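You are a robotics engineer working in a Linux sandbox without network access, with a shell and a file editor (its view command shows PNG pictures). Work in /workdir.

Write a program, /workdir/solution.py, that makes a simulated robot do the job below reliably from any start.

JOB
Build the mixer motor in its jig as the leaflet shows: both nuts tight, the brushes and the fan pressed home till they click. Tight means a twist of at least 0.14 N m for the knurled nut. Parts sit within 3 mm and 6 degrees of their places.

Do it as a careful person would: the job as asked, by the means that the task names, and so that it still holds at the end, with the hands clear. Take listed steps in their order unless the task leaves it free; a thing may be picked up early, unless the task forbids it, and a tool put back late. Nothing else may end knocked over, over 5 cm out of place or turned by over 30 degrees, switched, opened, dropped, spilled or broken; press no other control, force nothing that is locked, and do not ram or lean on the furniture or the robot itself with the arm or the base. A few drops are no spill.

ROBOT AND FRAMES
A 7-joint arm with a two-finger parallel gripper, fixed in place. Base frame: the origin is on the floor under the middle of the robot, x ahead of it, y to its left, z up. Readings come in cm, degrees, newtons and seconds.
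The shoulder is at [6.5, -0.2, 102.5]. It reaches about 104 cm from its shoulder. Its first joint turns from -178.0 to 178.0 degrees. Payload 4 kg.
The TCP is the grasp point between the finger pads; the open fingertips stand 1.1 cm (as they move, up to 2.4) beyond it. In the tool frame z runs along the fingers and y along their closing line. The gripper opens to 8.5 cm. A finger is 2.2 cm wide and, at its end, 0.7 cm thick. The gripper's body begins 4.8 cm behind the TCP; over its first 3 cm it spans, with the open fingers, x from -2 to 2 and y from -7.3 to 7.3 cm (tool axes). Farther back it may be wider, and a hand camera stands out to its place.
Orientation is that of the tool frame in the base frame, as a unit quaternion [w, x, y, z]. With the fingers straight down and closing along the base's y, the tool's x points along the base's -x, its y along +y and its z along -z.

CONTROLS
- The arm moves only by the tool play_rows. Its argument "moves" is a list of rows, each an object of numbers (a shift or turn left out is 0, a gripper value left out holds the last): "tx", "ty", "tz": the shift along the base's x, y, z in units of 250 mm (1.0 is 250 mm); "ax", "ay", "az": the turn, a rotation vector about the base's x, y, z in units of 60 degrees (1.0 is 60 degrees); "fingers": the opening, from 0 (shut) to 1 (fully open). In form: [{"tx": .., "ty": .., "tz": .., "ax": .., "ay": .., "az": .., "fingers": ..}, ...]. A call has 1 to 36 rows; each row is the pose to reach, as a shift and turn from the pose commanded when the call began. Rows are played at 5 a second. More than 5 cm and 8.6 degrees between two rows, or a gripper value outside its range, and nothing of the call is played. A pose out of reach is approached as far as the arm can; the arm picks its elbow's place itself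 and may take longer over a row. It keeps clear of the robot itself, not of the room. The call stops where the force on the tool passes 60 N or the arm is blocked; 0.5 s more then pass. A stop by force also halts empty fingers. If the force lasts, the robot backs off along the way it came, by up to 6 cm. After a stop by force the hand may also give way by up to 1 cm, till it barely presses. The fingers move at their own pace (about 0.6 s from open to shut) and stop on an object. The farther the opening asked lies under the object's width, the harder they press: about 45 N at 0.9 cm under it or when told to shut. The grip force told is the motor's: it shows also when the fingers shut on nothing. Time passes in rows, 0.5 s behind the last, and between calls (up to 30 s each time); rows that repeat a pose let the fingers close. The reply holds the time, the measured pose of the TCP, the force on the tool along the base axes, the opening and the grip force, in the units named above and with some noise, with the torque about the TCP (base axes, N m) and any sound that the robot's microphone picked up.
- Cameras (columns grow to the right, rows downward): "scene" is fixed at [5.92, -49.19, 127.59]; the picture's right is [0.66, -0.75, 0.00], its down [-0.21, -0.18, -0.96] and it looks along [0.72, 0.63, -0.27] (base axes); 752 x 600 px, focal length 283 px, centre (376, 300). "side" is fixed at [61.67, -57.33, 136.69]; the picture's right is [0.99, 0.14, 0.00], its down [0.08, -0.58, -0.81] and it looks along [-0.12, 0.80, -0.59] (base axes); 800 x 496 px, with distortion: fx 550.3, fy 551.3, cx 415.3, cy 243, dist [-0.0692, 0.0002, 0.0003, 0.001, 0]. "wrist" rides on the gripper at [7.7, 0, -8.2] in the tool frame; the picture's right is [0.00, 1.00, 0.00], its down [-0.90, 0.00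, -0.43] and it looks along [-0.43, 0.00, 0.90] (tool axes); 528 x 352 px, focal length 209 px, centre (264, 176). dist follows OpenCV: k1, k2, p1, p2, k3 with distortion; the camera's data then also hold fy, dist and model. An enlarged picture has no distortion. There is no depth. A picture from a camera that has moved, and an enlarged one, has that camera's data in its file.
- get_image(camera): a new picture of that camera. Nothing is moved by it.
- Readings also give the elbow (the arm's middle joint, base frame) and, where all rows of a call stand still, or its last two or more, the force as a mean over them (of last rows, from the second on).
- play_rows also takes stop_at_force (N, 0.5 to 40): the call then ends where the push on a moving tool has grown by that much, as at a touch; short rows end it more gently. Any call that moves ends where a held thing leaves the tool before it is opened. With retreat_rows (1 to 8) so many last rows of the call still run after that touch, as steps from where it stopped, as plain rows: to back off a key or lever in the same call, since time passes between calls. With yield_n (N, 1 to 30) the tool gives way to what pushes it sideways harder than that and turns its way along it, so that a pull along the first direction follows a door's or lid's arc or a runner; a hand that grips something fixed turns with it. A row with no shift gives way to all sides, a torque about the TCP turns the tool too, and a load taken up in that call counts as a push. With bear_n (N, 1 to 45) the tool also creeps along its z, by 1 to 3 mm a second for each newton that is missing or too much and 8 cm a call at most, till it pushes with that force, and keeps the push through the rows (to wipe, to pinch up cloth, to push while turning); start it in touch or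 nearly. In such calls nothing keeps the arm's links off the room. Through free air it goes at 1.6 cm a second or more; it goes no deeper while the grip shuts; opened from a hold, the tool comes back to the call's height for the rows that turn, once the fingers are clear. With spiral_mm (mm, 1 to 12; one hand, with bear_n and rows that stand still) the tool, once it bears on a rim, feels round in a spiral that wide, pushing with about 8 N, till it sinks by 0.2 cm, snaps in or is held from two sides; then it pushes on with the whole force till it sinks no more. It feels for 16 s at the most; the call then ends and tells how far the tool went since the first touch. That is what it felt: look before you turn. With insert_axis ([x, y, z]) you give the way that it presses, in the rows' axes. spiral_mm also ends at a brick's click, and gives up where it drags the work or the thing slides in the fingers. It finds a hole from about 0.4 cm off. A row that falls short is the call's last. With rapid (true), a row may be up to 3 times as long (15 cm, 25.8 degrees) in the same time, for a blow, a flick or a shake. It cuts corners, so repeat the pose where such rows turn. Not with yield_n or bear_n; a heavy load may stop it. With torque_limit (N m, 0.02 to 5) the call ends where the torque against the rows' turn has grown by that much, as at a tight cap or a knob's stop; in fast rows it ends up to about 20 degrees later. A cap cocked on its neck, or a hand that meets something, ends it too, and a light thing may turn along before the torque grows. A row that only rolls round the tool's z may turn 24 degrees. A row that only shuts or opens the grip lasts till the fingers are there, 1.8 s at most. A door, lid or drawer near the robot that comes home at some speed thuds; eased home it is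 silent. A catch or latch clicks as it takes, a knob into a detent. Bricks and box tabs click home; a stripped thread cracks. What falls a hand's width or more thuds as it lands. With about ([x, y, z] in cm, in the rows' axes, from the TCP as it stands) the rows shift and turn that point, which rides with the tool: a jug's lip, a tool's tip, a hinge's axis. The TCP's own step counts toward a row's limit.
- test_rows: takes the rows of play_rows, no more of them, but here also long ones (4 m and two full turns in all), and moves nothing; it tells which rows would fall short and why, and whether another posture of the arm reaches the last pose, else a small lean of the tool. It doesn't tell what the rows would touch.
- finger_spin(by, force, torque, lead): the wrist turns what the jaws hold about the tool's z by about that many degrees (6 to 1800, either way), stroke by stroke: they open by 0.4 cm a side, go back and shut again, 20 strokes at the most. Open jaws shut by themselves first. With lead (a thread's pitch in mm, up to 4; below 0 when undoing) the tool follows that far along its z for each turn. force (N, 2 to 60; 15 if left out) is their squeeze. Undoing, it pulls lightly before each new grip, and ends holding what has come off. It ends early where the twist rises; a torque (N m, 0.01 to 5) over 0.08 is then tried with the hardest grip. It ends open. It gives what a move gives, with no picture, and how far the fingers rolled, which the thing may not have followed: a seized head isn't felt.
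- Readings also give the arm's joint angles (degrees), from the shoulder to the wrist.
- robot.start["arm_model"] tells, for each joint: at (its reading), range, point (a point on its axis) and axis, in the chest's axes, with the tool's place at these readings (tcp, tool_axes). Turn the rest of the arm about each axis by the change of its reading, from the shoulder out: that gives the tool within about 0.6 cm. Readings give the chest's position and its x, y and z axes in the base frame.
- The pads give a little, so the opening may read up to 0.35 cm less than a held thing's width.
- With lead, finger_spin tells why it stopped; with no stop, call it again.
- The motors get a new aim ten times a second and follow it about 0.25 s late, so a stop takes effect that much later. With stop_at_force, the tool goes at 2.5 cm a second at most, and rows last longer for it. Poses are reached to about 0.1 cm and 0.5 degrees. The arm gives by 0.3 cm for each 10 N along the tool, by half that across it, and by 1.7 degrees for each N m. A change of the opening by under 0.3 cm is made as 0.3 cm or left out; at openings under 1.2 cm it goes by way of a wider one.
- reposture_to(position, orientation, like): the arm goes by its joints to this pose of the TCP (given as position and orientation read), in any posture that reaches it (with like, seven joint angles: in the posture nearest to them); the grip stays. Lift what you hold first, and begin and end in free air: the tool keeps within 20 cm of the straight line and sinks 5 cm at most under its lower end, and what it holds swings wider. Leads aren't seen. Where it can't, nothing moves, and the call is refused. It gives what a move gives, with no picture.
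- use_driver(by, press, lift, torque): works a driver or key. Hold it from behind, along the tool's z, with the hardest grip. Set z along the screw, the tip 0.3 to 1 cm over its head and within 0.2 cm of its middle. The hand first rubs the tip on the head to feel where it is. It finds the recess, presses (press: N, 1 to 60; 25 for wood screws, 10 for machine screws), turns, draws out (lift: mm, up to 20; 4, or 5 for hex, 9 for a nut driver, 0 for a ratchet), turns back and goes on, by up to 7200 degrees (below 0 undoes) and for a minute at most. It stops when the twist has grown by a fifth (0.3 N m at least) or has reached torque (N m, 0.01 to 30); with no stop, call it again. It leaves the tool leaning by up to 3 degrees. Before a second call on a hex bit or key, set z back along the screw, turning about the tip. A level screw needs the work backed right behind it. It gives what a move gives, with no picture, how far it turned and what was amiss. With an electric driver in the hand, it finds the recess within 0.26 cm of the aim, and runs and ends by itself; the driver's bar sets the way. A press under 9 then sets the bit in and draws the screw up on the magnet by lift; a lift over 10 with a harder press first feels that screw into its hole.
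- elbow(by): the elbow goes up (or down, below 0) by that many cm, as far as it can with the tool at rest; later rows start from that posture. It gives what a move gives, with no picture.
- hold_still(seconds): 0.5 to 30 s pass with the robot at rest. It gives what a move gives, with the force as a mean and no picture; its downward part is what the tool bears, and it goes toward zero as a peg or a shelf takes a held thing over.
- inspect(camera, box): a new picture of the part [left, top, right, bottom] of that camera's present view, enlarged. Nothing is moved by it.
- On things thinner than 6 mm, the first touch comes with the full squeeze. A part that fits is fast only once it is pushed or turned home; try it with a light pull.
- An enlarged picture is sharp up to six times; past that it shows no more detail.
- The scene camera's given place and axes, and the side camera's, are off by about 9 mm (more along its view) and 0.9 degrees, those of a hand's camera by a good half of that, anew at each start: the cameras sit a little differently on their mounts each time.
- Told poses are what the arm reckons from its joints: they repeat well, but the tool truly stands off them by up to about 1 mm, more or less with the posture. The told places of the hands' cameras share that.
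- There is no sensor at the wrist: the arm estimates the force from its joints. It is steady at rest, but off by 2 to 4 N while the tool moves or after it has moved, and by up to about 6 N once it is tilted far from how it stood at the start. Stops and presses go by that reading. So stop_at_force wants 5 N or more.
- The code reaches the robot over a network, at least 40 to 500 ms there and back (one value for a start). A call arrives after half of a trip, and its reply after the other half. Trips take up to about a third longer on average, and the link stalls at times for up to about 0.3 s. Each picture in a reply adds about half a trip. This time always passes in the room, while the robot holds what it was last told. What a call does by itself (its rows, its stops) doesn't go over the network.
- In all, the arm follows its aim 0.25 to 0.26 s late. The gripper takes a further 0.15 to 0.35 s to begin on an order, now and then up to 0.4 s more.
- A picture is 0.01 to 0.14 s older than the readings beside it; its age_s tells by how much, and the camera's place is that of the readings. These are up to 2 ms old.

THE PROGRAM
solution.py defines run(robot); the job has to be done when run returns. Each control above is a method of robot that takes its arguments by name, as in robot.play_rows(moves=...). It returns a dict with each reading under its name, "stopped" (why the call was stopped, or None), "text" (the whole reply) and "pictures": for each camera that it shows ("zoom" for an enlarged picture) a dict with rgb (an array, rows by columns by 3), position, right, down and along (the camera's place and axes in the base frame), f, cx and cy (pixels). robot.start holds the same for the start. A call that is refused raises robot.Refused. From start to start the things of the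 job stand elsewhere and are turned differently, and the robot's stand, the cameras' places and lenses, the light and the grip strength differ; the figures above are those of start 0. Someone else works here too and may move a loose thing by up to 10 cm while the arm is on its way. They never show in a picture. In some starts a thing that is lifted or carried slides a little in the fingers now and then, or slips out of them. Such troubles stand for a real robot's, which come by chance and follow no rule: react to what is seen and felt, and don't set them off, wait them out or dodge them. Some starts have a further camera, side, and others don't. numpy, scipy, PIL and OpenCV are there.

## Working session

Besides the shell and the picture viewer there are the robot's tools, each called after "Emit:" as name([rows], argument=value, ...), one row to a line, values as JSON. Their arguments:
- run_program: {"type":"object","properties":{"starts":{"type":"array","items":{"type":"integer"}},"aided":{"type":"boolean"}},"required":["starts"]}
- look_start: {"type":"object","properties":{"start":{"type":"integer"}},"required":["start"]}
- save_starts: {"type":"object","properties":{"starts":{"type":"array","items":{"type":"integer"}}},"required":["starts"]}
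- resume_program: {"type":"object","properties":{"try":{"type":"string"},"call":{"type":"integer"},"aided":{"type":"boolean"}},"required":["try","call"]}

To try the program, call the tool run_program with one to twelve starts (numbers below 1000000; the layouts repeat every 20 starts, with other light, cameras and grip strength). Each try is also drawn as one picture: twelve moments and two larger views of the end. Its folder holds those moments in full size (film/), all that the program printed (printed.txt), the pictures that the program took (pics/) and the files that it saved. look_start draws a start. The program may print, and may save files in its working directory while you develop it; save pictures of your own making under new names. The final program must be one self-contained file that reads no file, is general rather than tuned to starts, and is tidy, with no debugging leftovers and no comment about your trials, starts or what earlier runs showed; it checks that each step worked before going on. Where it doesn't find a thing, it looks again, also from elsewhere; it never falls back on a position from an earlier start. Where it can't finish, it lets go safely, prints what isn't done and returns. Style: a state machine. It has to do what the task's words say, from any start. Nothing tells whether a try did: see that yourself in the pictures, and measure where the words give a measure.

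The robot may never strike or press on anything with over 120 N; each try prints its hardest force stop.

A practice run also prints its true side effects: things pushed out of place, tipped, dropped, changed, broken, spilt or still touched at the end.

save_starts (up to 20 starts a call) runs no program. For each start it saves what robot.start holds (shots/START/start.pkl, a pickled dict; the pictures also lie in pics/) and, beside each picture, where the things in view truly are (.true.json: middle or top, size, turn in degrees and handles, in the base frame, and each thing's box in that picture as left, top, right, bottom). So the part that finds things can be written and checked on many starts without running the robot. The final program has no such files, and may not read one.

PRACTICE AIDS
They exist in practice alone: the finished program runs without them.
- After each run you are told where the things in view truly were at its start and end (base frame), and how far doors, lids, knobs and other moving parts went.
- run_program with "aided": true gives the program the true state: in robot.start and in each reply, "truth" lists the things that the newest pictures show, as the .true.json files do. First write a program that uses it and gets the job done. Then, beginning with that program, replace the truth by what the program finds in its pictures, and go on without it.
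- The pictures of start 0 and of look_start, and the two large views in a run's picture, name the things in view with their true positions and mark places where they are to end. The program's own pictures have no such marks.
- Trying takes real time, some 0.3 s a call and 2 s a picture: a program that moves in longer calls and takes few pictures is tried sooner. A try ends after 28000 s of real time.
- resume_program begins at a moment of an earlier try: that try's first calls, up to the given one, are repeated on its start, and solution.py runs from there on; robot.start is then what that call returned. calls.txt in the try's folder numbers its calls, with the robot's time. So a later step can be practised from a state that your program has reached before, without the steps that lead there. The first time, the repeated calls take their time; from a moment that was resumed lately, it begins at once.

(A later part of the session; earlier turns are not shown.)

```bash
cd /workdir && cat src/80_job.py
```

```text
# ---------------------------------------------------------------- the state machine

PECKS = [(0.11, angle) for angle in (0, 180, 60, 240, 120, 300)] + [(0.22, angle) for angle in range(0, 360, 40)]
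CIRCLES = [(radius, angle) for radius in (0.1, 0.2) for angle in range(0, 360, 45)]


class Job(Worker):
    def __init__(self, robot):
        super().__init__(robot)
        self.jig = self.part = self.views = self.placing = None
        self.done = []

    @property
    def step(self):
        return STEPS[len(self.done)]

    @property
    def frame(self):
        """The motor's frame: that of the lower bracket, once it stands in the jig."""
        return self.done[0].pose if self.done else self.jig.pose @ shift(z=1.0)

    def glide(self, polar):
        arm = self.arm
        if not arm.play(eased(arm, arm.polar(arm.tool), np.array(polar, float), 4.0), FULL_OPEN):
            raise Trouble("the arm was stopped on its way")

    def survey(self):
        arm, views = self.arm, []
        level = arm.shoulder[2] + 4.5
        for bearing in range(95, -32, -18):
            self.glide([bearing, 53, level, 0, -18, 0])
            views += [arm.look(box) for box in ([132, 0, 396, 176], [132, 164, 396, 340])]
            surveyed(self)
        self.views = views
        jig = find_jig(views, table_height(views))
        self.jig = Thing("jig", jig)
        return "calibrate"

    def calibrate(self):
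        arm, views = self.arm, []
        bearing, top = arm.polar(self.jig.pose)[0], self.jig.pose[:3, 3] + 1.8 * Z
        for roll, lean, height in ((-120, (0, 0), 22), (-120, (0, 0), 36), (0, (0, 0), 36), (0, (0, 0), 22),
                                   (0, (30, 0), 21), (0, (-30, 0), 21), (0, (0, -28), 21), (120, (0, 0), 22)):
            rotation = arm.from_polar([bearing, 1, 0, *lean, roll])[:3, :3]
            self.glide(arm.polar(pose(top + rotation[:, 2] * height / rotation[2, 2], rotation)))
            views.append(arm.look_at(self.jig.skin[::20], 2.0))
        self.jig.pose, misfit = calibrate(arm.eye, views, self.jig.pose)
        self.jig.fitted = True
        self.bench = Bench(self.jig.pose[2, 3])
        self.bench.things = [self.jig] + census(self)
        note("calibrated", jig=self.jig.pose[:3, 3], misfit=misfit)
        return "locate"

    def locate(self):
        loose = [thing for thing in self.bench.all(self.step.kind) if not thing.fitted]
        thing = self.part = min(loose, key=lambda thing: np.linalg.norm(thing.centre - self.jig.centre))
        self.views = [self.view_of(thing)]
        self.views.append(self.view_of(thing, self.views))
        screens = self.bench.screens(thing.centre, thing)
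        placed, score = search(thing.solid, thing.pose, self.views, 0.6, 0.1, (0,), 0.0, screens)
        placed, share = refine(thing.solid, placed, self.views, (0.3, 0.3, 0.003, 0.02, 0.02, 3), 0.3, screens)
        note("located", thing, placed, share, self.views, score=score)
        thing.pose = placed
        return "pick"

    def pick(self):
        cost, grasp = grasp_for_step(self.arm, self.room(self.part), self.part, self.step, self.frame)
        if grasp is None:
            raise Trouble("no grasp")
        note("grasp", cost=cost, pitch=grasp.pitch, hold=grasp.hold[:3, 3], polar=self.arm.polar(self.part.pose @ grasp.hold))
        self.take(self.part, grasp, self.views)
        return "bring"

    def goal(self, short):
        """The tool's pose with the part this far short of home."""
        return self.bias @ self.frame @ pose(-self.step.way * short) @ self.placing.home @ self.hold

    @property
    def way(self):
        return self.frame[:3, :3] @ self.step.way

    def shortfall(self):
        point = carry(inv(self.hold), (0, 0, 0))
        return float((carry(self.goal(0), point) - carry(self.arm.tool, point)) @ self.way)

    def bring(self):
        arm, step = self.arm, self.step
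        self.check_hold()
        self.bias = np.eye(4)
        self.placing = best_placing(arm, self.room(), step, self.frame, self.hold, self.grasp.grip.width)
        if self.placing.home is None:
            raise Trouble("no placing")
        note("placing", cost=self.placing.cost, drop=self.placing.drop, polar=arm.polar(self.goal(0)))
        self.travel(self.goal(step.lead + step.hover))
        return "insert"

    def anchor(self, view, point, reach=9.0, kinds=None):
        """How the motor's parts round this point stand off their recorded places, as this view has them."""
        def moved(x):
            return pose(point) @ twist(x) @ pose(-point)

        sights = []
        for thing in [self.jig] + self.done:
            if kinds is None or thing.kind in kinds:
                near = thing.solid.within(lambda p, q=carry(inv(thing.pose), point): np.linalg.norm(p - q, axis=1) < reach)
                sights.append((view, near, lambda x, at=thing.pose: moved(x) @ at, self.bench.screens(point, thing)))
        x, share = align(sights, (0.1, 0.1, 0.04, 0.05, 0.05, 0.3), 0.35)
        note("anchor", x=x, share=share, show=([view], [(s[1], s[2](x)) for s in sights]))
        return moved(x)

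    def aim(self):
        """Look at the part and its place together, and line them up."""
        arm, step = self.arm, self.step
        self.check_hold()
        entry = carry(self.frame @ self.placing.home, (0, 0, 0)) - self.way * step.lead
        around = entry + step.guide[0] * np.array([(a, b, 0) for a in (-0.6, 0.6) for b in (-0.6, 0.6)] + [(0, 0, -0.8)])
        self.bias = self.anchor(arm.look_at(around, 0.5), entry, *step.guide)
        errs = []
        for gap in (0.9, 0.5, 0.35, 0.25, 0.2, 0.2):
            arm.go(self.goal(step.lead + gap), 0.4 if gap > 0.6 else 0.2)
            off = carry(arm.tool @ inv(self.hold), (0, 0, 0)) - carry(self.goal(step.lead + gap) @ inv(self.hold), (0, 0, 0))
            errs.append(np.linalg.norm(np.cross(off, self.way)))
            if gap < 0.4 and errs[-1] < 0.04:
                break
        note("aimed", errs=errs)

    def feed(self, short, pace, force=7):
        """Go on until the part is this far short of home, or is really held up."""
        arm = self.arm
        for _ in range(8):
            before = self.shortfall()
            if arm.go(self.goal(short), pace, stop_at_force=force):
                return True
            if before - self.shortfall() < 0.07:
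                break
        return False

    def work_in(self, end, enough):
        """Feed the part on to `end`. Held up with more than `enough` to go, try a little to each side."""
        arm, tries, centre, deepest = self.arm, 0, self.bias, self.shortfall()
        side = unit(np.cross(self.way, self.frame[:3, 0]))
        while tries <= len(PECKS):
            first = max(end, self.shortfall() - 0.9)
            if self.feed(first, 0.1) and (first == end or self.feed(end, 0.3)) or self.shortfall() < enough:
                return True
            short = self.shortfall()
            note("held up", short=short, force=arm.force, tries=tries)
            if short < deepest - 0.6:
                tries, centre, deepest = 0, self.bias, short
            arm.go(self.goal(short + 0.4), 0.2)
            radius, angle = PECKS[tries % len(PECKS)]
            self.bias, tries = pose(turn(self.way, angle) @ side * radius) @ centre, tries + 1
            arm.go(self.goal(short + 0.3), 0.1)
        return False

    def insert(self):
        arm, step = self.arm, self.step
        self.aim()
        if step.kind == "brush":
            return "plug"
        drop = self.placing.drop
        if not self.work_in(drop if drop > 0.4 else -0.4, max(drop, step.tight) + 0.25):
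            raise Trouble("stuck")
        note("inserted", short=self.shortfall(), force=arm.force, off=arm.tool[:3, 3] - self.goal(0)[:3, 3], sound=heard(arm.text))
        if step.kind in ("nut", "fan"):
            return step.kind
        if step.kind == "bearing":
            self.press(self.goal(0), 12)
            return "seat"
        return "release"

    def press(self, home, most, slack=None):
        """Push toward this pose of the tool, on its line, till a click is heard or the force is `most`; then ease off.

        Held up by more than `slack`, the tool feels round in a small circle. Returns whether it clicked.
        """
        arm, way, side = self.arm, self.way, unit(np.cross(self.way, self.frame[:3, 0]))
        arm.aim, start, rest = arm.tool, arm.tool, arm.force
        offsets, offset, sliding = iter(CIRCLES), np.zeros(3), False
        for _ in range(70):
            error = home[:3, 3] + offset - arm.tool[:3, 3]
            ahead, lacking = error @ way, most - (rest - arm.force) @ way
            note("push", short=ahead, off=error - way * ahead, force=arm.force, sound=heard(arm.text))
            if heard(arm.text) or ahead < -0.45:
                break
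            if lacking < 1.5:
                radius, angle = next(offsets, (None, None))
                if slack is None or ahead < slack or radius is None:
                    break
                error = error - offset
                offset = turn(way, angle) @ side * radius
                error = error + offset
            stride = np.clip(lacking / 20, -0.1, 0.55 if sliding and ahead > 1.1 else 0.25)
            before = arm.tool[:3, 3]
            arm.push(way * stride + 0.8 * (error - way * ahead), 0.2)
            sliding = (arm.tool[:3, 3] - before) @ way > 0.6 * stride > 0
        clicked = bool(heard(arm.text))
        eased_off = pose(way * ((arm.tool[:3, 3] - start[:3, 3]) @ way) + offset) @ start
        arm.play(arm.line(arm.aim, eased_off, 0.4), base=arm.aim)
        return clicked

    def seat(self):
        """Let the bearing go and press it home with the fingertips."""
        arm, thing = self.arm, self.held
        short = self.shortfall()
        self.let_go()
        thing.pose = self.frame @ self.placing.home
        arm.go(shift(z=1.3) @ arm.tool, 0.4)
        opening = 1.1 if len(self.done) > 4 else 0.5
        arm.set_fingers(opening)
        edge = -1.1 if self.arm.tool[2, 0] > 0.2 else 0
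        rotation = arm.tool[:3, :3]
        goal = pose(carry(self.bias @ thing.pose, (0, 0, 0.7)) - rotation @ (edge, 0, tip_reach(opening)), rotation)
        arm.go(shift(z=short + 0.5) @ goal, 0.3)
        arm.go(shift(z=short + 0.3) @ goal, 0.1)
        arm.go(shift(z=-0.2) @ goal, 0.1, stop_at_force=6)
        self.press(goal, 42, 0.15)
        note("seated", off=arm.tool[:3, 3] - goal[:3, 3])
        arm.go(shift(z=4) @ arm.tool, 0.8)
        return "verify"

    def nut(self):
        arm = self.arm
        for _ in range(4):
            arm.read(arm.robot.finger_spin(by=900, force=15, torque=0.25, lead=1.0))
            note("spun", short=self.shortfall(), width=arm.opening, text=arm.text[-260:])
            if arm.stopped:
                break
        arm.aim = arm.tool
        return "release"

    def give(self):
        """How far the top of the motor has given way to the part."""
        top = self.done[7]
        view = self.arm.look_at(top.skin[::10], 1.0)
        shifts = np.arange(-0.2, 1.1, 0.04)
        scores = sweep(top.solid, self.bias @ top.pose, shifts[:, None] * self.way, [view], 0.08, self.bench.screens(top.centre, top))
        note("give", shift=shifts[scores.argmax()], score=scores.max(), show=([view], [(top.solid, pose(shifts[scores.argmax()] * self.way) @ self.bias @ top.pose)]))
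        return shifts[scores.argmax()]

    def plug(self):
        """Slide a brush part way into its holder. A miss is seen, not felt: the motor tips that easily."""
        arm, step, centre = self.arm, self.step, self.bias
        for radius, angle in [(0, 0)] + PECKS:
            self.bias = pose(turn(self.way, angle) @ Z * radius) @ centre
            arm.go(self.goal(step.lead + 0.25), 0.1)
            arm.go(self.goal(step.lead - 0.5), 0.1, stop_at_force=7)
            if self.shortfall() + self.give() < step.lead - 0.3:
                arm.go(self.goal(self.placing.drop), 0.1, stop_at_force=7)
                self.give()
                thing, short = self.held, self.shortfall()
                self.let_go()
                thing.pose = pose(-self.way * short) @ self.frame @ self.placing.home
                arm.go(shift(z=4) @ arm.tool, 0.5)
                return "pinch"
            arm.go(self.goal(step.lead + 0.3), 0.15)
        raise Trouble("the brush finds no way in")

    def pinch(self):
        """Squeeze a brush home: one finger on its cap, the other behind the upper bracket."""
        arm, brush, top = self.arm, self.part, self.done[7]
        home = self.frame @ self.placing.home
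        width = 6.76
        poses = [home @ shift(3.2) @ spin(Z, 12 * side) @ pose((-1.41, -2.15 * side, 0.45 + tip_reach(width)), tool_down(yaw))
                 for side in (1, -1) for yaw in (90, -90)]
        goal = min(poses, key=lambda tool: strain(arm, tool))
        self.travel(shift(z=6) @ goal, FULL_OPEN)
        view = arm.look_at(np.vstack([top.skin[::10], brush.skin[::10]]), 0.8)
        bias = self.anchor(view, top.centre, 6.0, ("upper bracket",))
        shorts = np.arange(-0.1, 1.5, 0.04)
        scores = sweep(brush.solid, bias @ home, -shorts[:, None] * self.way, [view], 0.1, self.bench.screens(brush.centre, brush))
        short = shorts[scores.argmax()]
        note("brush stands", short=short, score=scores.max(), gap=self.room().hand_gap(pose(-self.way * short / 2) @ goal, FULL_OPEN), show=([view], [(brush.solid, pose(-self.way * short) @ bias @ home)]))
        goal = bias @ goal
        start = pose(-self.way * short / 2) @ goal
        arm.go(shift(z=2.4) @ start, 0.6)
        arm.go(shift(z=2.0) @ start, 0.2)
        if not arm.go(start, 0.2, stop_at_force=7):
            note("pinch stopped", off=arm.tool[:3, 3] - start[:3, 3], force=arm.force)
        arm.set_fingers(width + short + 0.1)
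        for k in range(1, 7):
            arm.play([blend(start, goal, min(1, 0.3 * k / short))], width + short - 0.3 * k, base=arm.aim)
            note("push", width=arm.opening, force=arm.force, torque=arm.torque, sound=heard(arm.text), off=arm.tool[:3, 3] - goal[:3, 3])
            if heard(arm.text):
                log(arm.text)
                break
        arm.set_fingers(FULL_OPEN)
        brush.pose = home
        arm.go(shift(z=5) @ arm.tool, 0.6)
        return "verify"

    def fan(self):
        self.press(self.goal(0), 30)
        return "release"

    def release(self):
        arm, thing = self.arm, self.held
        self.let_go()
        thing.pose = self.frame @ self.placing.home
        arm.go(shift(z=4) @ arm.tool, 0.8)
        return "verify"

    def verify(self):
        thing = self.part
        views = [self.view_of(thing)]
        views.append(self.view_of(thing, views))
        for view in views:
            view.tool = inv(self.anchor(view, thing.pose[:3, 3])) @ view.tool
        placed, share = refine(thing.solid, thing.pose, views, (0.1, 0.1, 0.2, 3, 3, 2), 0.4, self.bench.screens(thing.centre, thing))
        note("verified", thing, placed, share, views, local=(inv(self.frame) @ placed)[:3, 3], tilt=between(placed[:3, 2], Z))
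        thing.pose, share = refine(thing.solid, thing.pose, views, (0.1, 0.1, 0.002, 0.02, 0.02, 1), 0.3, self.bench.screens(thing.centre, thing))
        thing.fitted = True
        self.done.append(thing)
        return "locate" if len(self.done) < len(STEPS) else None
```

```bash
cd /workdir && cat src/10_geometry.py src/20_parts.py src/22_models.py
```

```text
import copy
import math
from collections import namedtuple

import cv2
import numpy as np
from scipy.optimize import least_squares
from scipy.spatial import cKDTree
from scipy.spatial.transform import Rotation

X, Y, Z = np.eye(3)


# ---------------------------------------------------------------- geometry
# Lengths are in cm and angles in degrees; a pose is a 4 x 4 matrix.

def unit(v):
    v = np.asarray(v, float)
    return v / np.linalg.norm(v)


def turn(axis, angle):
    return Rotation.from_rotvec(unit(axis) * angle, degrees=True).as_matrix()


def rotvec(matrix):
    return Rotation.from_matrix(matrix[:3, :3]).as_rotvec(degrees=True)


def pose(position=(0, 0, 0), rotation=np.eye(3)):
    result = np.eye(4)
    result[:3, :3], result[:3, 3] = rotation, position
    return result


def shift(x=0.0, y=0.0, z=0.0):
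    return pose((x, y, z))


def spin(axis, angle):
    return pose(rotation=turn(axis, angle))


def twist(six):
    """The pose for a shift (first three numbers) and a rotation vector (last three)."""
    return pose(six[:3], Rotation.from_rotvec(six[3:], degrees=True).as_matrix())


def inv(p):
    return pose(-p[:3, :3].T @ p[:3, 3], p[:3, :3].T)


def carry(p, points):
    return np.asarray(points, float) @ p[:3, :3].T + p[:3, 3]


def wrap(angle, period=360):
    return (angle + period / 2) % period - period / 2


def heading(v):
    return math.degrees(math.atan2(v[1], v[0]))


def between(a, b):
    return math.degrees(math.acos(np.clip(unit(a) @ unit(b), -1, 1)))


def swing(a, b):
    """The smallest rotation that takes direction a to direction b."""
    axis = np.cross(a, b)
    return turn(axis, between(a, b)) if np.linalg.norm(axis) > 1e-9 else np.eye(3)


def blend(a, b, share):
    rotation = Rotation.from_rotvec(rotvec(b @ inv(a)) * share, degrees=True).as_matrix()
    return pose(a[:3, 3] + (b[:3, 3] - a[:3, 3]) * share, rotation @ a[:3, :3])


def apart(a, b):
    return float(np.linalg.norm(a[:3, 3] - b[:3, 3]))


def tool_down(yaw):
    """Fingers straight down, the hand camera standing out toward this heading."""
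    return turn(Z, yaw) @ np.diag([1.0, -1.0, -1.0])


class Prism:
    """A rectangle with rounded corners, raised from z0 to z1 while it widens by `flare`."""

    def __init__(self, length, width, radius, z0, z1, at=(0, 0), angle=0, flare=0.0, cut=False):
        self.half, self.radius = np.array([length, width]) / 2, radius
        self.z0, self.z1, self.flare, self.cut = z0, z1, flare, cut
        self.at, self.axes = np.array(at, float), turn(Z, angle)[:2, :2]
        self.rims, self.sides = (0, 1), not cut

    def shows(self, rims=(), sides=False):
        """Say which rims (0 foot, 1 top) and whether the sides make edges in a picture."""
        self.rims, self.sides = rims, sides
        return self

    def covers(self, points):
        q = np.abs((points[..., :2] - self.at) @ self.axes) - self.half + self.radius
        qx, qy = q[..., 0], q[..., 1]
        gap = np.hypot(np.maximum(qx, 0), np.maximum(qy, 0)) + np.minimum(np.maximum(qx, qy), 0)
        t = (points[..., 2] - self.z0) / (self.z1 - self.z0)
        return (t >= 0) & (t <= 1) & (gap < self.radius + self.flare * t)

    def outline(self, step):
        """Points round the foot, and their outward normals."""
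        core, points, normals = self.half - self.radius, [], []
        corners = np.array([(1, 1), (-1, 1), (-1, -1), (1, -1), (1, 1)]) * core
        for i in range(4):
            count = math.ceil(self.radius * math.pi / 2 / step)
            for a in (i + (np.arange(count) + 0.5) / count) * math.pi / 2:
                normals.append((math.cos(a), math.sin(a)))
                points.append(corners[i] + self.radius * np.array(normals[-1]))
            side = (math.cos((i + 1) * math.pi / 2), math.sin((i + 1) * math.pi / 2))
            count = round(np.linalg.norm(corners[i + 1] - corners[i]) / step)
            for t in (np.arange(count) + 0.5) / max(count, 1):
                normals.append(side)
                points.append(corners[i] * (1 - t) + corners[i + 1] * t + self.radius * np.array(side))
        return np.array(points) @ self.axes.T + self.at, np.array(normals) @ self.axes.T


def disc(diameter, z0, z1, at=(0, 0), top=None, cut=False):
    flare = 0.0 if top is None else (top - diameter) / 2
    return Prism(diameter, diameter, diameter / 2, z0, z1, at, flare=flare, cut=cut)


def hole(diameter, z0, z1, at=(0, 0), top=None):
    return disc(diameter, z0, z1, at, top, cut=True)


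class Solid:
    """Prisms added and cut in order; it knows its creases, its skin and what it hides."""
    CELL = 0.05

    def __init__(self, prisms, step=0.15):
        self.prisms, self.step = prisms, step
        rims = [np.c_[p + n * prism.flare * t, np.full(len(p), z)]
                for prism in prisms if not prism.cut for p, n in [prism.outline(0.1)]
                for t, z in ((0, prism.z0), (1, prism.z1))]
        self.low, self.high = np.vstack(rims).min(0), np.vstack(rims).max(0)
        self.middle = (self.low + self.high) / 2
        self.size = np.linalg.norm(self.high - self.low) / 2
        self.cell = max(self.CELL, (np.prod(self.high - self.low) / 3e6) ** (1 / 3))
        axes = [np.arange(a + self.cell / 2, b, self.cell) for a, b in zip(self.low, self.high)]
        plane = np.stack(np.meshgrid(axes[0], axes[1], [0.0], indexing="ij"), -1)[:, :, 0]
        self.grid = np.stack([self.covers(plane + Z * z, z) for z in axes[2]], -1)
        self.creases = self.find_creases()
        self.walls = [(prism, *prism.outline(min(0.05, prism.radius / 3)))
                      for prism in prisms if prism.z1 - prism.z0 > 0.25 and prism.sides]
        self.skin = self.find_skin(max(0.3, 1.6 * step))
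        self.zone = None

    def covers(self, points, level=None):
        inside = np.zeros(points.shape[:-1], bool)
        for prism in self.prisms:
            if level is None or prism.z0 <= level <= prism.z1:
                part = prism.covers(points)
                inside = inside & ~part if prism.cut else inside | part
        return inside

    def find_creases(self):
        """Rim points at which the surface folds: their places, tangents and outward directions."""
        angles = (np.arange(24) + 0.5) * math.pi / 12
        found = []
        for prism in self.prisms:
            p, n = prism.outline(self.step)
            n3 = np.c_[n, np.zeros(len(n))]
            ring = np.cos(angles)[:, None, None] * n3 + np.sin(angles)[:, None, None] * Z
            for t in prism.rims:
                points = np.c_[p + n * prism.flare * t, np.full(len(p), (prism.z0, prism.z1)[t])]
                inside = self.covers(points + 0.015 * ring)
                share = inside.mean(0)
                keep = (share > 0.1) & (share < 0.9) & (np.abs(share - 0.5) > 0.07)
                outward = (ring * ~inside[..., None]).sum(0)[keep]
                outward /= np.linalg.norm(outward, axis=1, keepdims=True)
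                found.append(np.hstack([points[keep], np.cross(Z, n3[keep]), outward]))
        found = np.vstack(found)
        twins = cKDTree(found[:, :3]).query_pairs(self.step / 4, output_type="ndarray")
        return np.delete(found, twins[:, 1], 0)

    def find_skin(self, step):
        padded = np.pad(self.grid, 1)
        core = padded.copy()
        for axis in range(3):
            core &= np.roll(padded, 1, axis) & np.roll(padded, -1, axis)
        points = (np.argwhere(padded & ~core) - 0.5) * self.cell + self.low
        points = points[np.argsort(-np.linalg.norm(points - self.middle, axis=1), kind="stable")]
        cells = np.floor(points / step).astype(int) @ np.array([1, 1 << 10, 1 << 20])
        return points[np.unique(cells, return_index=True)[1]]

    def contours(self, eye):
        """The creases and the walls' outlines, as seen from this point in the solid's frame."""
        found = [self.creases]
        for prism, p, n in self.walls:
            height = prism.z1 - prism.z0
            facing = ((eye[:2] - p) * n).sum(1) - prism.flare / height * (eye[2] - prism.z0)
            count = math.ceil(height / self.step)
            t = ((np.arange(count) + 0.5) / count)[:, None]
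            for i in np.flatnonzero(facing * np.roll(facing, 1) < 0):
                share = facing[i] / (facing[i] - facing[i - 1])
                outward = np.r_[unit(n[i] + (n[i - 1] - n[i]) * share), 0]
                run = outward * prism.flare + Z * height
                points = np.r_[p[i] + (p[i - 1] - p[i]) * share, prism.z0] + t * run
                found.append(np.hstack([points, np.tile(np.r_[unit(run), outward], (count, 1))]))
        lines = np.vstack(found[1:] + [np.zeros((0, 9))])
        bare = self.covers(lines[:, :3] - 0.03 * lines[:, 6:]) & ~self.covers(lines[:, :3] + 0.03 * lines[:, 6:])
        edges = np.vstack([self.creases, lines[bare]])
        return edges if self.zone is None else edges[self.zone(edges[:, :3])]

    def within(self, zone):
        """The same solid, showing only the contour points that pass this test."""
        part = copy.copy(self)
        part.zone = zone
        return part

    def hides(self, points, eye):
        """Which points the solid hides from the eye (all in the solid's frame)."""
        rays = eye - points
        length = np.linalg.norm(rays, axis=1)
        rays /= length[:, None]
        enter, leave = ray_span(points, rays, self.low, self.high)
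        enter, leave = np.maximum(enter, 0), np.minimum(leave, length)
        hidden, crossing = np.zeros(len(points), bool), np.flatnonzero(enter < leave)
        if len(crossing):
            t = np.arange(0, (leave - enter)[crossing].max(), 2 * self.cell, dtype=np.float32)
            first = (points + rays * enter[:, None] - self.low)[crossing] / self.cell
            cells = (first.astype(np.float32)[:, None]
                     + (rays[crossing] / self.cell).astype(np.float32)[:, None] * t[:, None]).astype(np.int32)
            cells = np.clip(cells, 0, np.array(self.grid.shape) - 1)
            solid = self.grid[cells[..., 0], cells[..., 1], cells[..., 2]]
            hidden[crossing] = (solid & (t < (leave - enter)[crossing, None])).any(1)
        return hidden


def ray_span(origins, rays, low, high):
    """Where rays enter and leave a box."""
    rays = np.where(np.abs(rays) < 1e-9, 1e-9, rays)
    a, b = (low - origins) / rays, (high - origins) / rays
    return np.minimum(a, b).max(-1), np.maximum(a, b).min(-1)


# ---------------------------------------------------------------- the hand

def tip_reach(opening):
    """How far the fingertips stand beyond the TCP."""
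    return 1.13 + math.sqrt(5.715 ** 2 - (opening / 2 - 0.55) ** 2) - 4.355


def hand_boxes(opening):
    """The hand as boxes in the tool's frame: low corners, high corners, radii of the upright edges."""
    tip, y = tip_reach(opening), opening / 2
    finger = [(1.1, y, y + 0.75, tip - 3.8, tip),
              (0.8, y + 0.7, y + 1.4, tip - 3.8, tip - 0.6),
              (1.95, y + 0.1, y + 1.7, tip - 5.2, tip - 3.8),
              (1.4, y + 0.1, y + 3.15, tip - 5.7, tip - 4.4),
              (1.95, 0.6 + y * 0.3, min(y + 4.4, 7.3), tip - 7.2, tip - 5.2),
              (1.95, 0.0, 6.2 + y * 0.26, -9.5, tip - 7.2)]
    boxes = [(-x, min(s * a, s * b), z0, x, max(s * a, s * b), z1, 0) for x, a, b, z0, z1 in finger for s in (1, -1)]
    boxes += [(-2.0, -3.8, -7.9, 2.0, 3.8, -4.8, 0),      # palm
              (-3.8, -3.8, -14.2, 3.8, 3.8, -7.9, 3.8),
              (-5.0, -1.6, -14.2, -3.5, 1.6, -10.0, 0),   # cable socket
              (3.0, -1.2, -14.0, 7.0, 1.2, -9.5, 0),      # camera and its bracket
              (5.5, -2.3, -12.5, 11.0, 2.3, -6.4, 0),
              (0.0, -4.8, -19.0, 8.0, 4.8, -14.2, 1.5),
              (-4.8, -4.8, -36.0, 4.8, 4.8, -14.2, 4.8)]  # wrist
    boxes = np.array(boxes)
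    return boxes[:, :3], boxes[:, 3:6], boxes[:, 6]


SEEN_BOXES = slice(0, 13)


def hand_gap(tool, opening, points, most=3.0):
    """The distance from the hand to the nearest of the points, up to `most`."""
    low, high, radius = hand_boxes(opening)
    local = carry(inv(tool), points)
    local = local[((local > low.min(0) - most) & (local < high.max(0) + most)).all(1)]
    gap = most
    for a, b, r in zip(low, high, radius):
        q = np.abs(local - (a + b) / 2) - (b - a) / 2
        q = q[q.max(1) < gap]
        if len(q):
            side = np.hypot(*np.maximum(q[:, :2] + r, 0).T) + np.minimum((q[:, :2] + r).max(1), 0) - r
            depth = np.minimum(np.maximum(side, q[:, 2]), 0)
            gap = min(gap, (np.hypot(np.maximum(side, 0), np.maximum(q[:, 2], 0)) + depth).min())
    return float(gap)


def hand_lowest(tool, opening):
    low, high, radius = hand_boxes(opening)
    up = tool[2, :3]
    half = (high - low) / 2 - radius[:, None] * (1, 1, 0)
    return float(((low + high) / 2 @ up - half @ np.abs(up) - radius * np.hypot(*up[:2])).min() + tool[2, 3])


# ---------------------------------------------------------------- the things
# Each stands on z = 0 of its own frame; x runs from stud to stud.

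STUD_X = 3.9
STUDS = ((STUD_X, 0), (-STUD_X, 0))
PEGS = [(x, 3.5) for x in (-6, 0, 6)]
FEET = [(a * 3.6, b * 1.6) for a in (1, -1) for b in (1, -1)]


def seat(z):
    """A bearing's seat on a plate whose top is at z."""
    return [disc(2.86, z, z + 0.4), hole(2.26, z, z + 0.32).shows((0,)), hole(2.26, z + 0.32, z + 0.4, top=2.42),
            hole(1.2, z - 0.6, z)]


SHAPES = {
    "jig": [Prism(15, 10, 0.02, 0, 1.8)]
           + [p for at in FEET for p in (hole(1.06, 1.0, 1.8, at).shows(), hole(1.06, 1.72, 1.8, at, top=1.22))]
           + [disc(0.8, 1.8, 1.83, (a * 6.5, b * 3.95)) for a in (1, -1) for b in (1, -1)],
    "board": [Prism(20, 12, 0.02, 0, 0.8)] + [disc(0.55, 0.8, 1.4, (x, -2.5)) for x in (-7.5, -2.5, 2.5, 7.5)]
             + [p for at in PEGS for p in (disc(1.4, 0.8, 1.4, at), disc(0.55, 1.4, 2.0, at))],
    "leaflet": [Prism(42, 29.7, 0.02, -0.2, 0, (0, 14.85))],
    "block": [Prism(8, 8, 0.02, 0, 2.4), hole(0.88, 0.6, 2.4).shows(), hole(0.88, 2.32, 2.4, top=1.04)],
    "lower bracket": [Prism(9.62, 5.02, 0.8, 1.12, 1.7)] + seat(1.7) + [disc(1.0, 0, 1.12, at) for at in FEET]
                     + [p for at in STUDS for p in (disc(1.2, 1.7, 5.0, at), disc(0.58, 5.0, 16.6, at).shows((0,), True),
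                                                    disc(0.58, 16.6, 16.7, at, top=0.4).shows((1,)))],
    "bearing": [disc(2.2, 0, 0.7), hole(1.9, 0.66, 0.7).shows((1,)), disc(1.2, 0.6, 0.7), hole(0.84, 0, 0.7)],
    "air baffle": [disc(6.1, 0, 1.7), Prism(9.2, 1.6, 0.75, 1.42, 1.7), hole(5.5, 0.3, 1.7), hole(3.9, 0, 0.3)]
                  + [hole(0.7, 1.42, 1.7, at) for at in STUDS],
    "field coil": [disc(5.7, 1.0, 6.2), Prism(9.18, 1.34, 0.66, 1.0, 6.2)]
                  + [Prism(4, 0.5, 0.02, 0.9, 6.3, (0, y), cut=True) for y in (3, -3)]
                  + [p.shows() for z0, z1 in ((0, 1.0), (6.2, 7.2))
                     for p in (disc(5.3, z0, z1), Prism(6, 1.5, 0.02, z0, z1, cut=True))]
                  + [hole(3.9, 0, 7.2).shows(), hole(3.9, 6.12, 6.2).shows((1,))]
                  + [p for at in STUDS for p in (hole(0.66, 0, 7, at).shows(), hole(0.66, 6.12, 6.2, at, top=0.82))],
    "armature": [disc(0.78, 0, 16.2), disc(0.6, 16.2, 17.6).shows((0,), True), disc(0.6, 17.6, 17.7, top=0.44).shows((1,)), disc(1.04, 1.9, 3.4, top=1.66),
                 disc(1.8, 3.4, 3.8, top=2.7).shows(), disc(2.7, 3.8, 4.6, top=3.3).shows(), disc(3.57, 4.6, 10),
                 disc(3.3, 10, 10.8, top=2.8).shows(), disc(2.8, 10.8, 11.3, top=1.9).shows(),
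                 disc(2.38, 11.33, 13.5), disc(1.12, 13.5, 14.62, top=0.95)],
    "sleeve": [disc(1.2, 0, 4.2), hole(0.66, 0, 4.2).shows(), hole(0.66, 4.12, 4.2, top=0.82).shows((1,))],
    "upper bracket": [Prism(9.42, 2.5, 0.8, 2.5, 3.1), Prism(2.2, 6.4, 0.3, 2.5, 3.1)] + seat(3.1)
                     + [Prism(1.68, 1.7, 0.02, 0, 2.5, (0, y)) for y in (2.35, -2.35)]
                     + [hole(0.7, 2.5, 3.1, at) for at in STUDS],
    "nut": [disc(1.3, 0, 0.7), disc(1.88, 0.7, 1.6), hole(0.65, 0, 1.6)],
    "brush": [Prism(1.7, 1.4, 0.1, 0, 1.4, (-0.85, 0)), Prism(1.7, 0.6, 0.02, 0.4, 1.0, (0.85, 0))],
    "fan": [disc(5, 0.05, 0.24), disc(1.6, 0, 1.6)]
           + [Prism(4.96, 0.14, 0.02, 0.24, 1.22, angle=a).shows((1,)) for a in range(0, 180, 30)] + [hole(0.64, 0, 1.6)],
}
COARSE = {"jig": 0.25, "board": 0.25, "block": 0.25, "leaflet": 0.6}
SOLIDS = {name: Solid(prisms, COARSE.get(name, 0.12)) for name, prisms in SHAPES.items()}
```

```bash
cd /workdir && cat src/30_vision.py src/40_arm.py src/45_world.py
```

```text
# ---------------------------------------------------------------- fitting solids to pictures

class View:
    """A picture of the hand camera, with the pose and opening that the hand had."""

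    def __init__(self, picture, tool, opening, eye):
        self.rgb = np.ascontiguousarray(picture["rgb"][..., :3])
        self.f, self.centre = picture["f"], np.array([picture["cx"], picture["cy"]]) - 0.5
        self.tool, self.opening, self.eye = tool, opening, eye
        self.size = np.array(self.rgb.shape[1::-1])
        self.floor = 0.35 * float(self.rgb.mean()) + 5
        self.blurred, self.fields = {}, {}

    @property
    def camera(self):
        return self.tool @ self.eye.mount

    def pixels(self, local):
        return local[..., :2] / np.maximum(local[..., 2:], 1e-3) * self.f + self.centre

    def project(self, points):
        return self.pixels(carry(inv(self.camera), points))

    def holds(self, pixels, margin=3):
        return ((pixels > margin) & (pixels < self.size - 1 - margin)).all(-1)

    def smooth(self, blur):
        if blur not in self.blurred:
            if len(self.blurred) > 2:
                self.blurred.clear()
            self.blurred[blur] = cv2.GaussianBlur(self.rgb.astype(np.float32), (0, 0), blur)
        return self.blurred[blur]

    def sample(self, pixels, blur):
        grid = pixels.astype(np.float32)
        return cv2.remap(self.smooth(blur), grid[..., 0], grid[..., 1], cv2.INTER_LINEAR,
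                         borderMode=cv2.BORDER_REPLICATE)

    def edge_field(self, pixel):
        """Edge directions as doubled angles, in cells of about this many pixels."""
        shrink = 2 ** (max(0, round(2 * math.log2(pixel))) / 2)
        if shrink not in self.fields:
            small = cv2.resize(self.smooth(0.4 * shrink + 0.4), None, fx=1 / shrink, fy=1 / shrink,
                               interpolation=cv2.INTER_LINEAR)
            level = cv2.blur(small.mean(-1), (3, 3))[..., None] + self.floor
            gx, gy = (cv2.Sobel(small, cv2.CV_32F, *d, scale=0.25) / level for d in ((1, 0), (0, 1)))
            xx, yy, xy = (gx * gx).sum(-1), (gy * gy).sum(-1), (gx * gy).sum(-1)
            field = np.dstack([xx - yy, 2 * xy]) / (xx + yy + 0.12 ** 2)[..., None]
            self.fields[shrink] = cv2.GaussianBlur(field, (0, 0), 0.7)
        return self.fields[shrink], shrink

    def behind_hand(self, points):
        """Which points (in the tool's frame) the fingers may hide."""
        low, high, _ = hand_boxes(self.opening)
        eye = self.eye.mount[:3, 3]
        enter, leave = ray_span(eye, (points - eye)[:, None], low[SEEN_BOXES] - self.eye.doubt,
                                high[SEEN_BOXES] + self.eye.doubt)
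        return ((enter < leave) & (enter > 0) & (enter < 1)).any(1)

    def visible(self, solid, placed, others=()):
        """The contour points of a solid that this picture shows."""
        eye = self.camera[:3, 3]
        local_eye = carry(inv(placed), eye)
        edges = solid.contours(local_eye)
        edges = edges[self.holds(self.project(carry(placed, edges[:, :3])))]
        edges = edges[~self.behind_hand(carry(inv(self.tool) @ placed, edges[:, :3]))]
        edges = edges[~solid.hides(edges[:, :3] + 1.5 * solid.cell * edges[:, 6:], local_eye)]
        for other, at in others:
            lifted = carry(inv(at) @ placed, edges[:, :3] + 0.08 * edges[:, 6:])
            edges = edges[~other.hides(lifted, carry(inv(at), eye))]
        return edges


class Trace:
    """The contour of a solid in one view, and the picture's edges that lie beside it."""

    def __init__(self, view, edges, to_camera, reach):
        self.view, self.edges, self.points = view, edges, edges[:, :3]
        local = carry(to_camera, self.points)
        self.origin = view.pixels(local)
        along = view.pixels(local + 0.01 * edges[:, 3:6] @ to_camera[:3, :3].T) - self.origin
        along /= np.linalg.norm(along, axis=1, keepdims=True) + 1e-12
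        self.normal = along[:, ::-1] * (1, -1)
        self.scale = view.f / np.median(local[:, 2])
        step = max(1.0, reach * self.scale / 16)
        count = max(4, math.ceil(reach * self.scale / step))
        self.offsets = np.arange(-count - 2, count + 3) * step
        line = self.origin[:, None] + self.offsets[:, None] * self.normal[:, None]
        blur = round(0.8 * step * 2) / 2
        left, mid, right = (view.sample(line + k * 1.5 * step * along[:, None], blur) for k in (-1, 0, 1))
        mean = (left + mid + right) / 3
        level = mean[:, 1:-1].mean(-1) + view.floor
        across = np.linalg.norm(mean[:, 2:] - mean[:, :-2], axis=-1) / level
        lengthwise = np.linalg.norm(right - left, axis=-1)[:, 1:-1] / 1.5 / level
        before, here, after = across[:, :-2], across[:, 1:-1], across[:, 2:]
        power = np.maximum(here - lengthwise[:, 1:-1], 0) ** 2
        self.strength = np.where((here > before) & (here >= after), power / (power + 0.06 ** 2), 0)
        bend = np.minimum(before - 2 * here + after, -1e-9)
        self.found = self.offsets[2:-2] + step * np.clip(0.5 * (before - after) / bend, -0.5, 0.5)

    def place(self, to_camera):
        return ((self.view.pixels(carry(to_camera, self.points)) - self.origin) * self.normal).sum(1)

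    def match(self, place, spread):
        """For each point the way to its likeliest edge (cm), and that edge's weight."""
        gap = (self.found - place[:, None]) / self.scale
        spread = max(spread, 0.8 / self.scale)
        weight = self.strength * np.exp(-0.5 * (gap / spread) ** 2)
        best = (np.arange(len(gap)), weight.argmax(1))
        return gap[best], weight[best]


def align(sights, sigma, reach, start=None, finest=0.022):
    """Fit parameters with a prior of spread `sigma`, so that solids lie on the edges of pictures.

    A sight is (view, solid, function from the parameters to the solid's pose, what may hide it).
    Returns the parameters and the share of the contour that found an edge.
    """
    sigma = np.asarray(sigma, float)
    x = np.zeros(len(sigma)) if start is None else np.array(start, float)
    spread, traces = reach / 2, []
    while True:
        traces = []
        for view, solid, placing, others in sights:
            edges = view.visible(solid, placing(x), others)
            if len(edges) > 8:
                traces.append((Trace(view, edges, inv(view.camera) @ placing(x), 2.5 * spread), placing))
        if not traces:
            return x, 0.0
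        frames = [inv(trace.view.camera) for trace, _ in traces]
        for _ in range(6):
            rows, gaps, weights = [], [], []
            for (trace, placing), frame in zip(traces, frames):
                place = trace.place(frame @ placing(x))
                gap, weight = trace.match(place, spread)
                rows.append(np.stack([trace.place(frame @ placing(x + d)) - place
                                      for d in np.eye(len(x)) * 1e-3], 1) / (1e-3 * trace.scale))
                gaps.append(gap)
                weights.append(weight)
            rows, gaps, weights = np.vstack(rows), np.concatenate(gaps), np.concatenate(weights)
            trust = weights / (3 * spread) ** 2
            normal = rows.T @ (rows * trust[:, None]) + np.diag(sigma ** -2)
            x = x + np.linalg.solve(normal, rows.T @ (gaps * trust) - x / sigma ** 2)
        if spread <= finest:
            return x, float(weights.mean())
        spread = max(finest, spread * 0.55)


def sweep(solid, placed, offsets, views, grain, others=(), most=160):
    """How well the solid's contour lies on edges when it is moved by each of the offsets."""
    total, count = np.zeros(len(offsets)), 0.0
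    for view in views:
        edges = view.visible(solid, placed, others)
        if len(edges) < 12:
            continue
        weight = len(edges)
        edges = edges[np.linspace(0, len(edges) - 1, min(most, len(edges))).astype(int)]
        frame = inv(view.camera)
        local = carry(frame @ placed, edges[:, :3])
        along = view.pixels(local + 0.01 * edges[:, 3:6] @ (frame @ placed)[:3, :3].T) - view.pixels(local)
        angle = 2 * np.arctan2(along[:, 1], along[:, 0])
        field, shrink = view.edge_field(0.7 * grain * view.f / np.median(local[:, 2]))
        moved = local.astype(np.float32) + (offsets @ frame[:3, :3].T).astype(np.float32)[:, None]
        grid = ((view.pixels(moved) + 0.5) / shrink - 0.5).astype(np.float32)
        found = cv2.remap(field, grid[..., 0], grid[..., 1], cv2.INTER_LINEAR)
        total -= weight * (found[..., 0] @ np.cos(angle) + found[..., 1] @ np.sin(angle)) / len(edges)
        count += weight
    return total / max(count, 1)


def lattice(reach, grain, depth=0.0):
    across = np.arange(-round(reach / grain), round(reach / grain) + 1) * grain
    up = np.arange(-round(depth / grain), round(depth / grain) + 1) * grain
    return np.stack(np.meshgrid(across, across, up), -1).reshape(-1, 3)


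def search(solid, guess, views, reach, grain, yaws=(0,), depth=0.0, others=()):
    """The best pose among shifts of the guess and turns about the vertical, and its score."""
    offsets, best = lattice(reach, grain, depth), (guess, -1.0)
    for yaw in yaws:
        placed = pose(guess[:3, 3], turn(Z, yaw) @ guess[:3, :3])
        scores = sweep(solid, placed, offsets, views, grain, others)
        if scores.max() > best[1]:
            best = (pose(offsets[scores.argmax()]) @ placed, float(scores.max()))
    return best


def nudged(placed, six, pivot=(0, 0, 0)):
    """A pose shifted along and turned about the outer frame's axes, round a point of its own."""
    point = carry(placed, pivot)
    return pose(point) @ twist(six) @ pose(-point) @ placed


def refine(solid, guess, views, sigma, reach, others=()):
    def placing(x):
        return nudged(guess, x, solid.middle)
    x, share = align([(view, solid, placing, others) for view in views], sigma, reach)
    return placing(x), share


# ---------------------------------------------------------------- the arm

FULL_OPEN = 8.5


class Trouble(Exception):
    """Something went otherwise than planned; the state machine looks again."""


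class Eye:
    """Where the hand camera sits on the tool: as told, and as calibrated."""

    def __init__(self, told):
        self.told, self.mount, self.doubt = told, told, 1.0


def camera_pose(picture):
    axes = np.column_stack([picture["right"], picture["down"], picture["along"]])
    return pose(picture["position"], Rotation.from_matrix(axes).as_matrix())


class Arm:
    def __init__(self, robot):
        self.robot = robot
        self.read(robot.start)
        self.aim, self.asked = self.tool, self.opening
        model, chest = robot.start["arm_model"], np.array(robot.start["chest position"])
        points = np.array(model["point"]) + chest
        self.shoulder = np.r_[points[0, :2], points[1, 2]]
        self.upper_arm = np.linalg.norm(points[3] - points[1])
        self.forearm = np.linalg.norm(points[5] - points[3])
        self.hand = np.linalg.norm(np.array(model["tcp"]) + chest - points[5])
        self.lens = robot.start["pictures"]["wrist"]
        self.eye = Eye(inv(self.tool) @ camera_pose(self.lens))
        self.mounts = []

    def read(self, reply):
        w, x, y, z = reply["orientation"]
        self.tool = pose(reply["position"], Rotation.from_quat([x, y, z, w]).as_matrix())
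        self.force, self.torque = np.array(reply["ft_force"]), np.array(reply["torque"])
        self.opening, self.joints = reply["width"], reply["joint angles"]
        self.stopped, self.text = reply["stopped"], reply["text"]
        return reply

    # -- what the arm can reach

    def polar(self, tool):
        """Bearing, distance and height round the shoulder, then the tool's lean (two numbers) and roll."""
        offset = tool[:3, 3] - self.shoulder
        local = turn(Z, -heading(offset)) @ tool[:3, :3]
        lean = swing(-Z, local[:, 2])
        return np.r_[heading(offset), np.hypot(*offset[:2]), tool[2, 3], rotvec(lean)[:2], heading(lean.T @ local[:, 0])]

    def from_polar(self, polar):
        bearing, distance, height, lean_x, lean_y, roll = polar
        lean = Rotation.from_rotvec([lean_x, lean_y, 0], degrees=True).as_matrix()
        position = np.r_[(self.shoulder + turn(Z, bearing) @ X * distance)[:2], height]
        return pose(position, turn(Z, bearing) @ lean @ tool_down(roll))

    def posture(self, tool):
        """How much reach is to spare (cm), and the wrist's three angles with the elbow up."""
        offset = tool[:3, 3] - self.hand * tool[:3, 2] - self.shoulder
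        length, a, b = np.linalg.norm(offset), self.upper_arm, self.forearm
        spare = min(a + b - 0.6 - length, length - 27, np.hypot(*offset[:2]) - 20)
        bend = math.degrees(math.acos(np.clip((b * b + length * length - a * a) / (2 * b * length), -1, 1)))
        droop = bend - math.degrees(math.asin(offset[2] / length))
        local = (turn(Z, heading(offset)) @ turn(Y, droop - 90) @ tool_down(0)).T @ tool[:3, :3]
        twist_in, fold = heading(-local[:, 2]), between(local[:, 2], Z)
        if abs(twist_in) > 90:
            twist_in, fold = wrap(twist_in + 180), -fold
        roll = heading((turn(Z, twist_in) @ turn(Y, -fold)).T @ local[:, 0])
        return min(spare, (114 - abs(fold)) / 3), twist_in, fold, roll

    def reaches(self, tool, spare=0.0):
        return self.posture(tool)[0] >= spare

    # -- moving

    def play(self, poses, opening=None, base=None, **options):
        """Play poses as rows. They count from the measured pose unless `base` is given."""
        base = self.tool if base is None else base
        if opening is not None:
            self.asked = float(np.clip(opening, 0, FULL_OPEN))
        for first in range(0, len(poses), 36):
            rows = []
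            for p in poses[first:first + 36]:
                numbers = np.r_[(p[:3, 3] - base[:3, 3]) / 25, rotvec(p @ inv(base)) / 60]
                rows.append(dict(zip(("tx", "ty", "tz", "ax", "ay", "az"), map(float, numbers))))
                if opening is not None:
                    rows[-1]["fingers"] = self.asked / FULL_OPEN
                if len(rows) > 1 and np.linalg.norm(numbers[3:]) > 2.9:
                    break
            self.read(self.robot.play_rows(moves=rows, **options))
            base = self.aim = self.tool if self.stopped else poses[first + len(rows) - 1]
            if self.stopped:
                return False
            if len(rows) < len(poses[first:first + 36]):
                return self.play(poses[first + len(rows):], None, base, **options)
        return True

    @staticmethod
    def line(start, goal, step=4.0, angle=7.5):
        count = max(1, math.ceil(apart(start, goal) / step), math.ceil(np.linalg.norm(rotvec(goal @ inv(start))) / angle))
        return [blend(start, goal, (i + 1) / count) for i in range(count)]

    def go(self, goal, step=4.0, opening=None, **options):
        return self.play(self.line(self.tool, goal, step), opening, **options)

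    def push(self, offset, step=0.2, **options):
        """Move the commanded pose on by an offset, whatever the tool has met."""
        return self.play(self.line(self.aim, pose(offset) @ self.aim, step), base=self.aim, **options)

    def set_fingers(self, opening):
        self.play([self.aim], opening, base=self.aim)

    # -- seeing

    def look(self, box):
        picture = self.robot.inspect(camera="wrist", box=[int(round(b)) for b in box])["pictures"]["zoom"]
        camera = camera_pose(picture)
        self.mounts.append(inv(self.tool) @ camera)
        return View(picture, camera @ inv(self.eye.told), self.opening, self.eye)

    def look_at(self, points, margin=0.6):
        """An enlarged picture that takes in these points."""
        height, width = self.lens["rgb"].shape[:2]
        local = carry(inv(self.tool @ self.eye.mount), points)
        depth = np.maximum(local[:, 2:], 3.0)
        pixels = local[:, :2] / depth * self.lens["f"] + (self.lens["cx"], self.lens["cy"])
        pixels = np.clip(pixels, 0, (width, height))
        rim = margin * self.lens["f"] / depth.min()
        share = np.clip(((np.ptp(pixels, axis=0) + 2 * rim) / (width, height)).max(), 1 / 6, 0.9)
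        size = share * np.array([width, height])
        corner = np.clip((pixels.min(0) + pixels.max(0) - size) / 2, 0, (width, height) - size)
        return self.look(np.r_[corner, corner + size])


# ---------------------------------------------------------------- what stands on the bench, and ways past it

class Thing:
    def __init__(self, kind, placed):
        self.kind, self.pose, self.fitted = kind, placed, False

    @property
    def solid(self):
        return SOLIDS[self.kind]

    @property
    def skin(self):
        return carry(self.pose, self.solid.skin)

    @property
    def centre(self):
        return carry(self.pose, self.solid.middle)


class Bench:
    def __init__(self, height):
        self.height, self.things = height, []

    def all(self, kind):
        return [thing for thing in self.things if thing.kind == kind]

    def screens(self, near, *ignored):
        """The things that may hide something near this point."""
        return [(thing.solid, thing.pose) for thing in self.things
                if thing not in ignored and np.linalg.norm(thing.centre - near) < thing.solid.size + 16]


class Room:
    """The free space over the bench, with some things left out and perhaps a load in the hand."""

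    def __init__(self, bench, *ignored, load=None):
        self.height, self.load = bench.height, load
        self.points = np.vstack([thing.skin for thing in bench.things if thing not in ignored] + [np.full((1, 3), 1e3)])
        self.tree = cKDTree(self.points)

    def hand_gap(self, tool, opening, most=3.0):
        return hand_gap(tool, opening, self.points, most)

    def gap(self, tool, opening, most=3.0):
        gap = min(self.hand_gap(tool, opening, most), hand_lowest(tool, opening) - self.height)
        if self.load is not None:
            points = carry(tool, self.load)
            gap = min(gap, points[:, 2].min() - self.height, self.tree.query(points, distance_upper_bound=most)[0].min())
        return gap


def strain(arm, tool):
    """What a pose costs the arm: little in the middle of its range, infinity beyond it."""
    spare, polar = arm.posture(tool)[0], arm.polar(tool)
    if spare < 0 or abs(polar[5]) > 163 or abs(polar[0]) > 112:
        return math.inf
    return max(0, 3 - spare) / 3 + (polar[5] / 150) ** 4


def eased(arm, start, goal, pace):
    """Poses from one polar pose to another, gently started and ended."""
    way = goal - start
    shift_rows = np.linalg.norm([math.radians(way[0]) * max(start[1], goal[1]), way[1], way[2]]) / pace
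    turn_rows = (abs(way[0] + way[5]) + np.hypot(*way[3:5]) * (1 + abs(way[5]) / 90)) / 7.5
    rows = max(shift_rows, turn_rows)
    if rows < 0.005:
        return []
    steps = np.r_[0.3, 0.7, np.ones(max(0, math.ceil(rows - 2))), 0.7, 0.3] if rows > 1 else np.ones(2)
    return [arm.from_polar(start + way * share) for share in np.cumsum(steps) / steps.sum()]


def raised(arm, polar, level):
    """The polar pose at this height, drawn in as far as the arm needs."""
    polar = polar.copy()
    polar[2] = level
    for change in sorted(np.arange(-16, 13, 1.0), key=abs):
        if arm.reaches(arm.from_polar(polar + np.eye(6)[1] * change), 0.2):
            return polar + np.eye(6)[1] * change
    return polar


def route(arm, room, goal, opening, pace=4.0):
    """A path to the goal that keeps clear of everything: direct, or else over the top."""
    start, end = arm.polar(arm.tool), arm.polar(goal)
    if abs(start[5]) > 120 and start[5] * arm.joints[6] > 0 and abs(arm.joints[6]) > 120:
        start[5] -= 360 * np.sign(start[5])
    first, last = room.gap(arm.tool, opening), room.gap(goal, opening)

    def leg(a, b, most):
        """By how much a leg lacks the gap that it needs: `most`, or less near a tight end of the way."""
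        checked, slack = eased(arm, a, b, 1.2), 0.0
        if not all(arm.reaches(tool, -0.3) for tool in checked[::3]):
            return -5.0
        for tool in checked:
            need = min(most, first - 0.15 + 0.2 * apart(tool, arm.tool), last - 0.15 + 0.2 * apart(tool, goal))
            slack = min(slack, room.gap(tool, opening, max(need, 0) + 0.1) - need)
        return slack

    if min(first, last) > 1 and leg(start, end, 2.2) >= 0:
        return eased(arm, start, end, pace)
    best, best_slack = None, -math.inf
    for level in max(start[2], end[2]) + np.arange(0, 40, 3.0):
        up, over = raised(arm, start, level), raised(arm, end, level)
        for corners in ([start, up, over, end],
                        [start, up, np.r_[up[0], min(up[1], 52), level, 0, 0, up[5]],
                         np.r_[over[0], min(over[1], 52), level, 0, 0, over[5]], over, end]):
            needs = [min(first, 0.8) - 0.15] + [2.2] * (len(corners) - 3) + [min(last, 0.8) - 0.15]
            worst = min(leg(a, b, need) for a, b, need in zip(corners, corners[1:], needs))
            if worst > best_slack + 0.05 or worst >= 0:
                best, best_slack = corners, worst
            if worst >= 0:
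                break
        if best_slack >= 0:
            break
    if best_slack < -0.6:
        raise Trouble("no free way for the arm")
    return [tool for a, b in zip(best, best[1:]) for tool in eased(arm, a, b, pace)]
```

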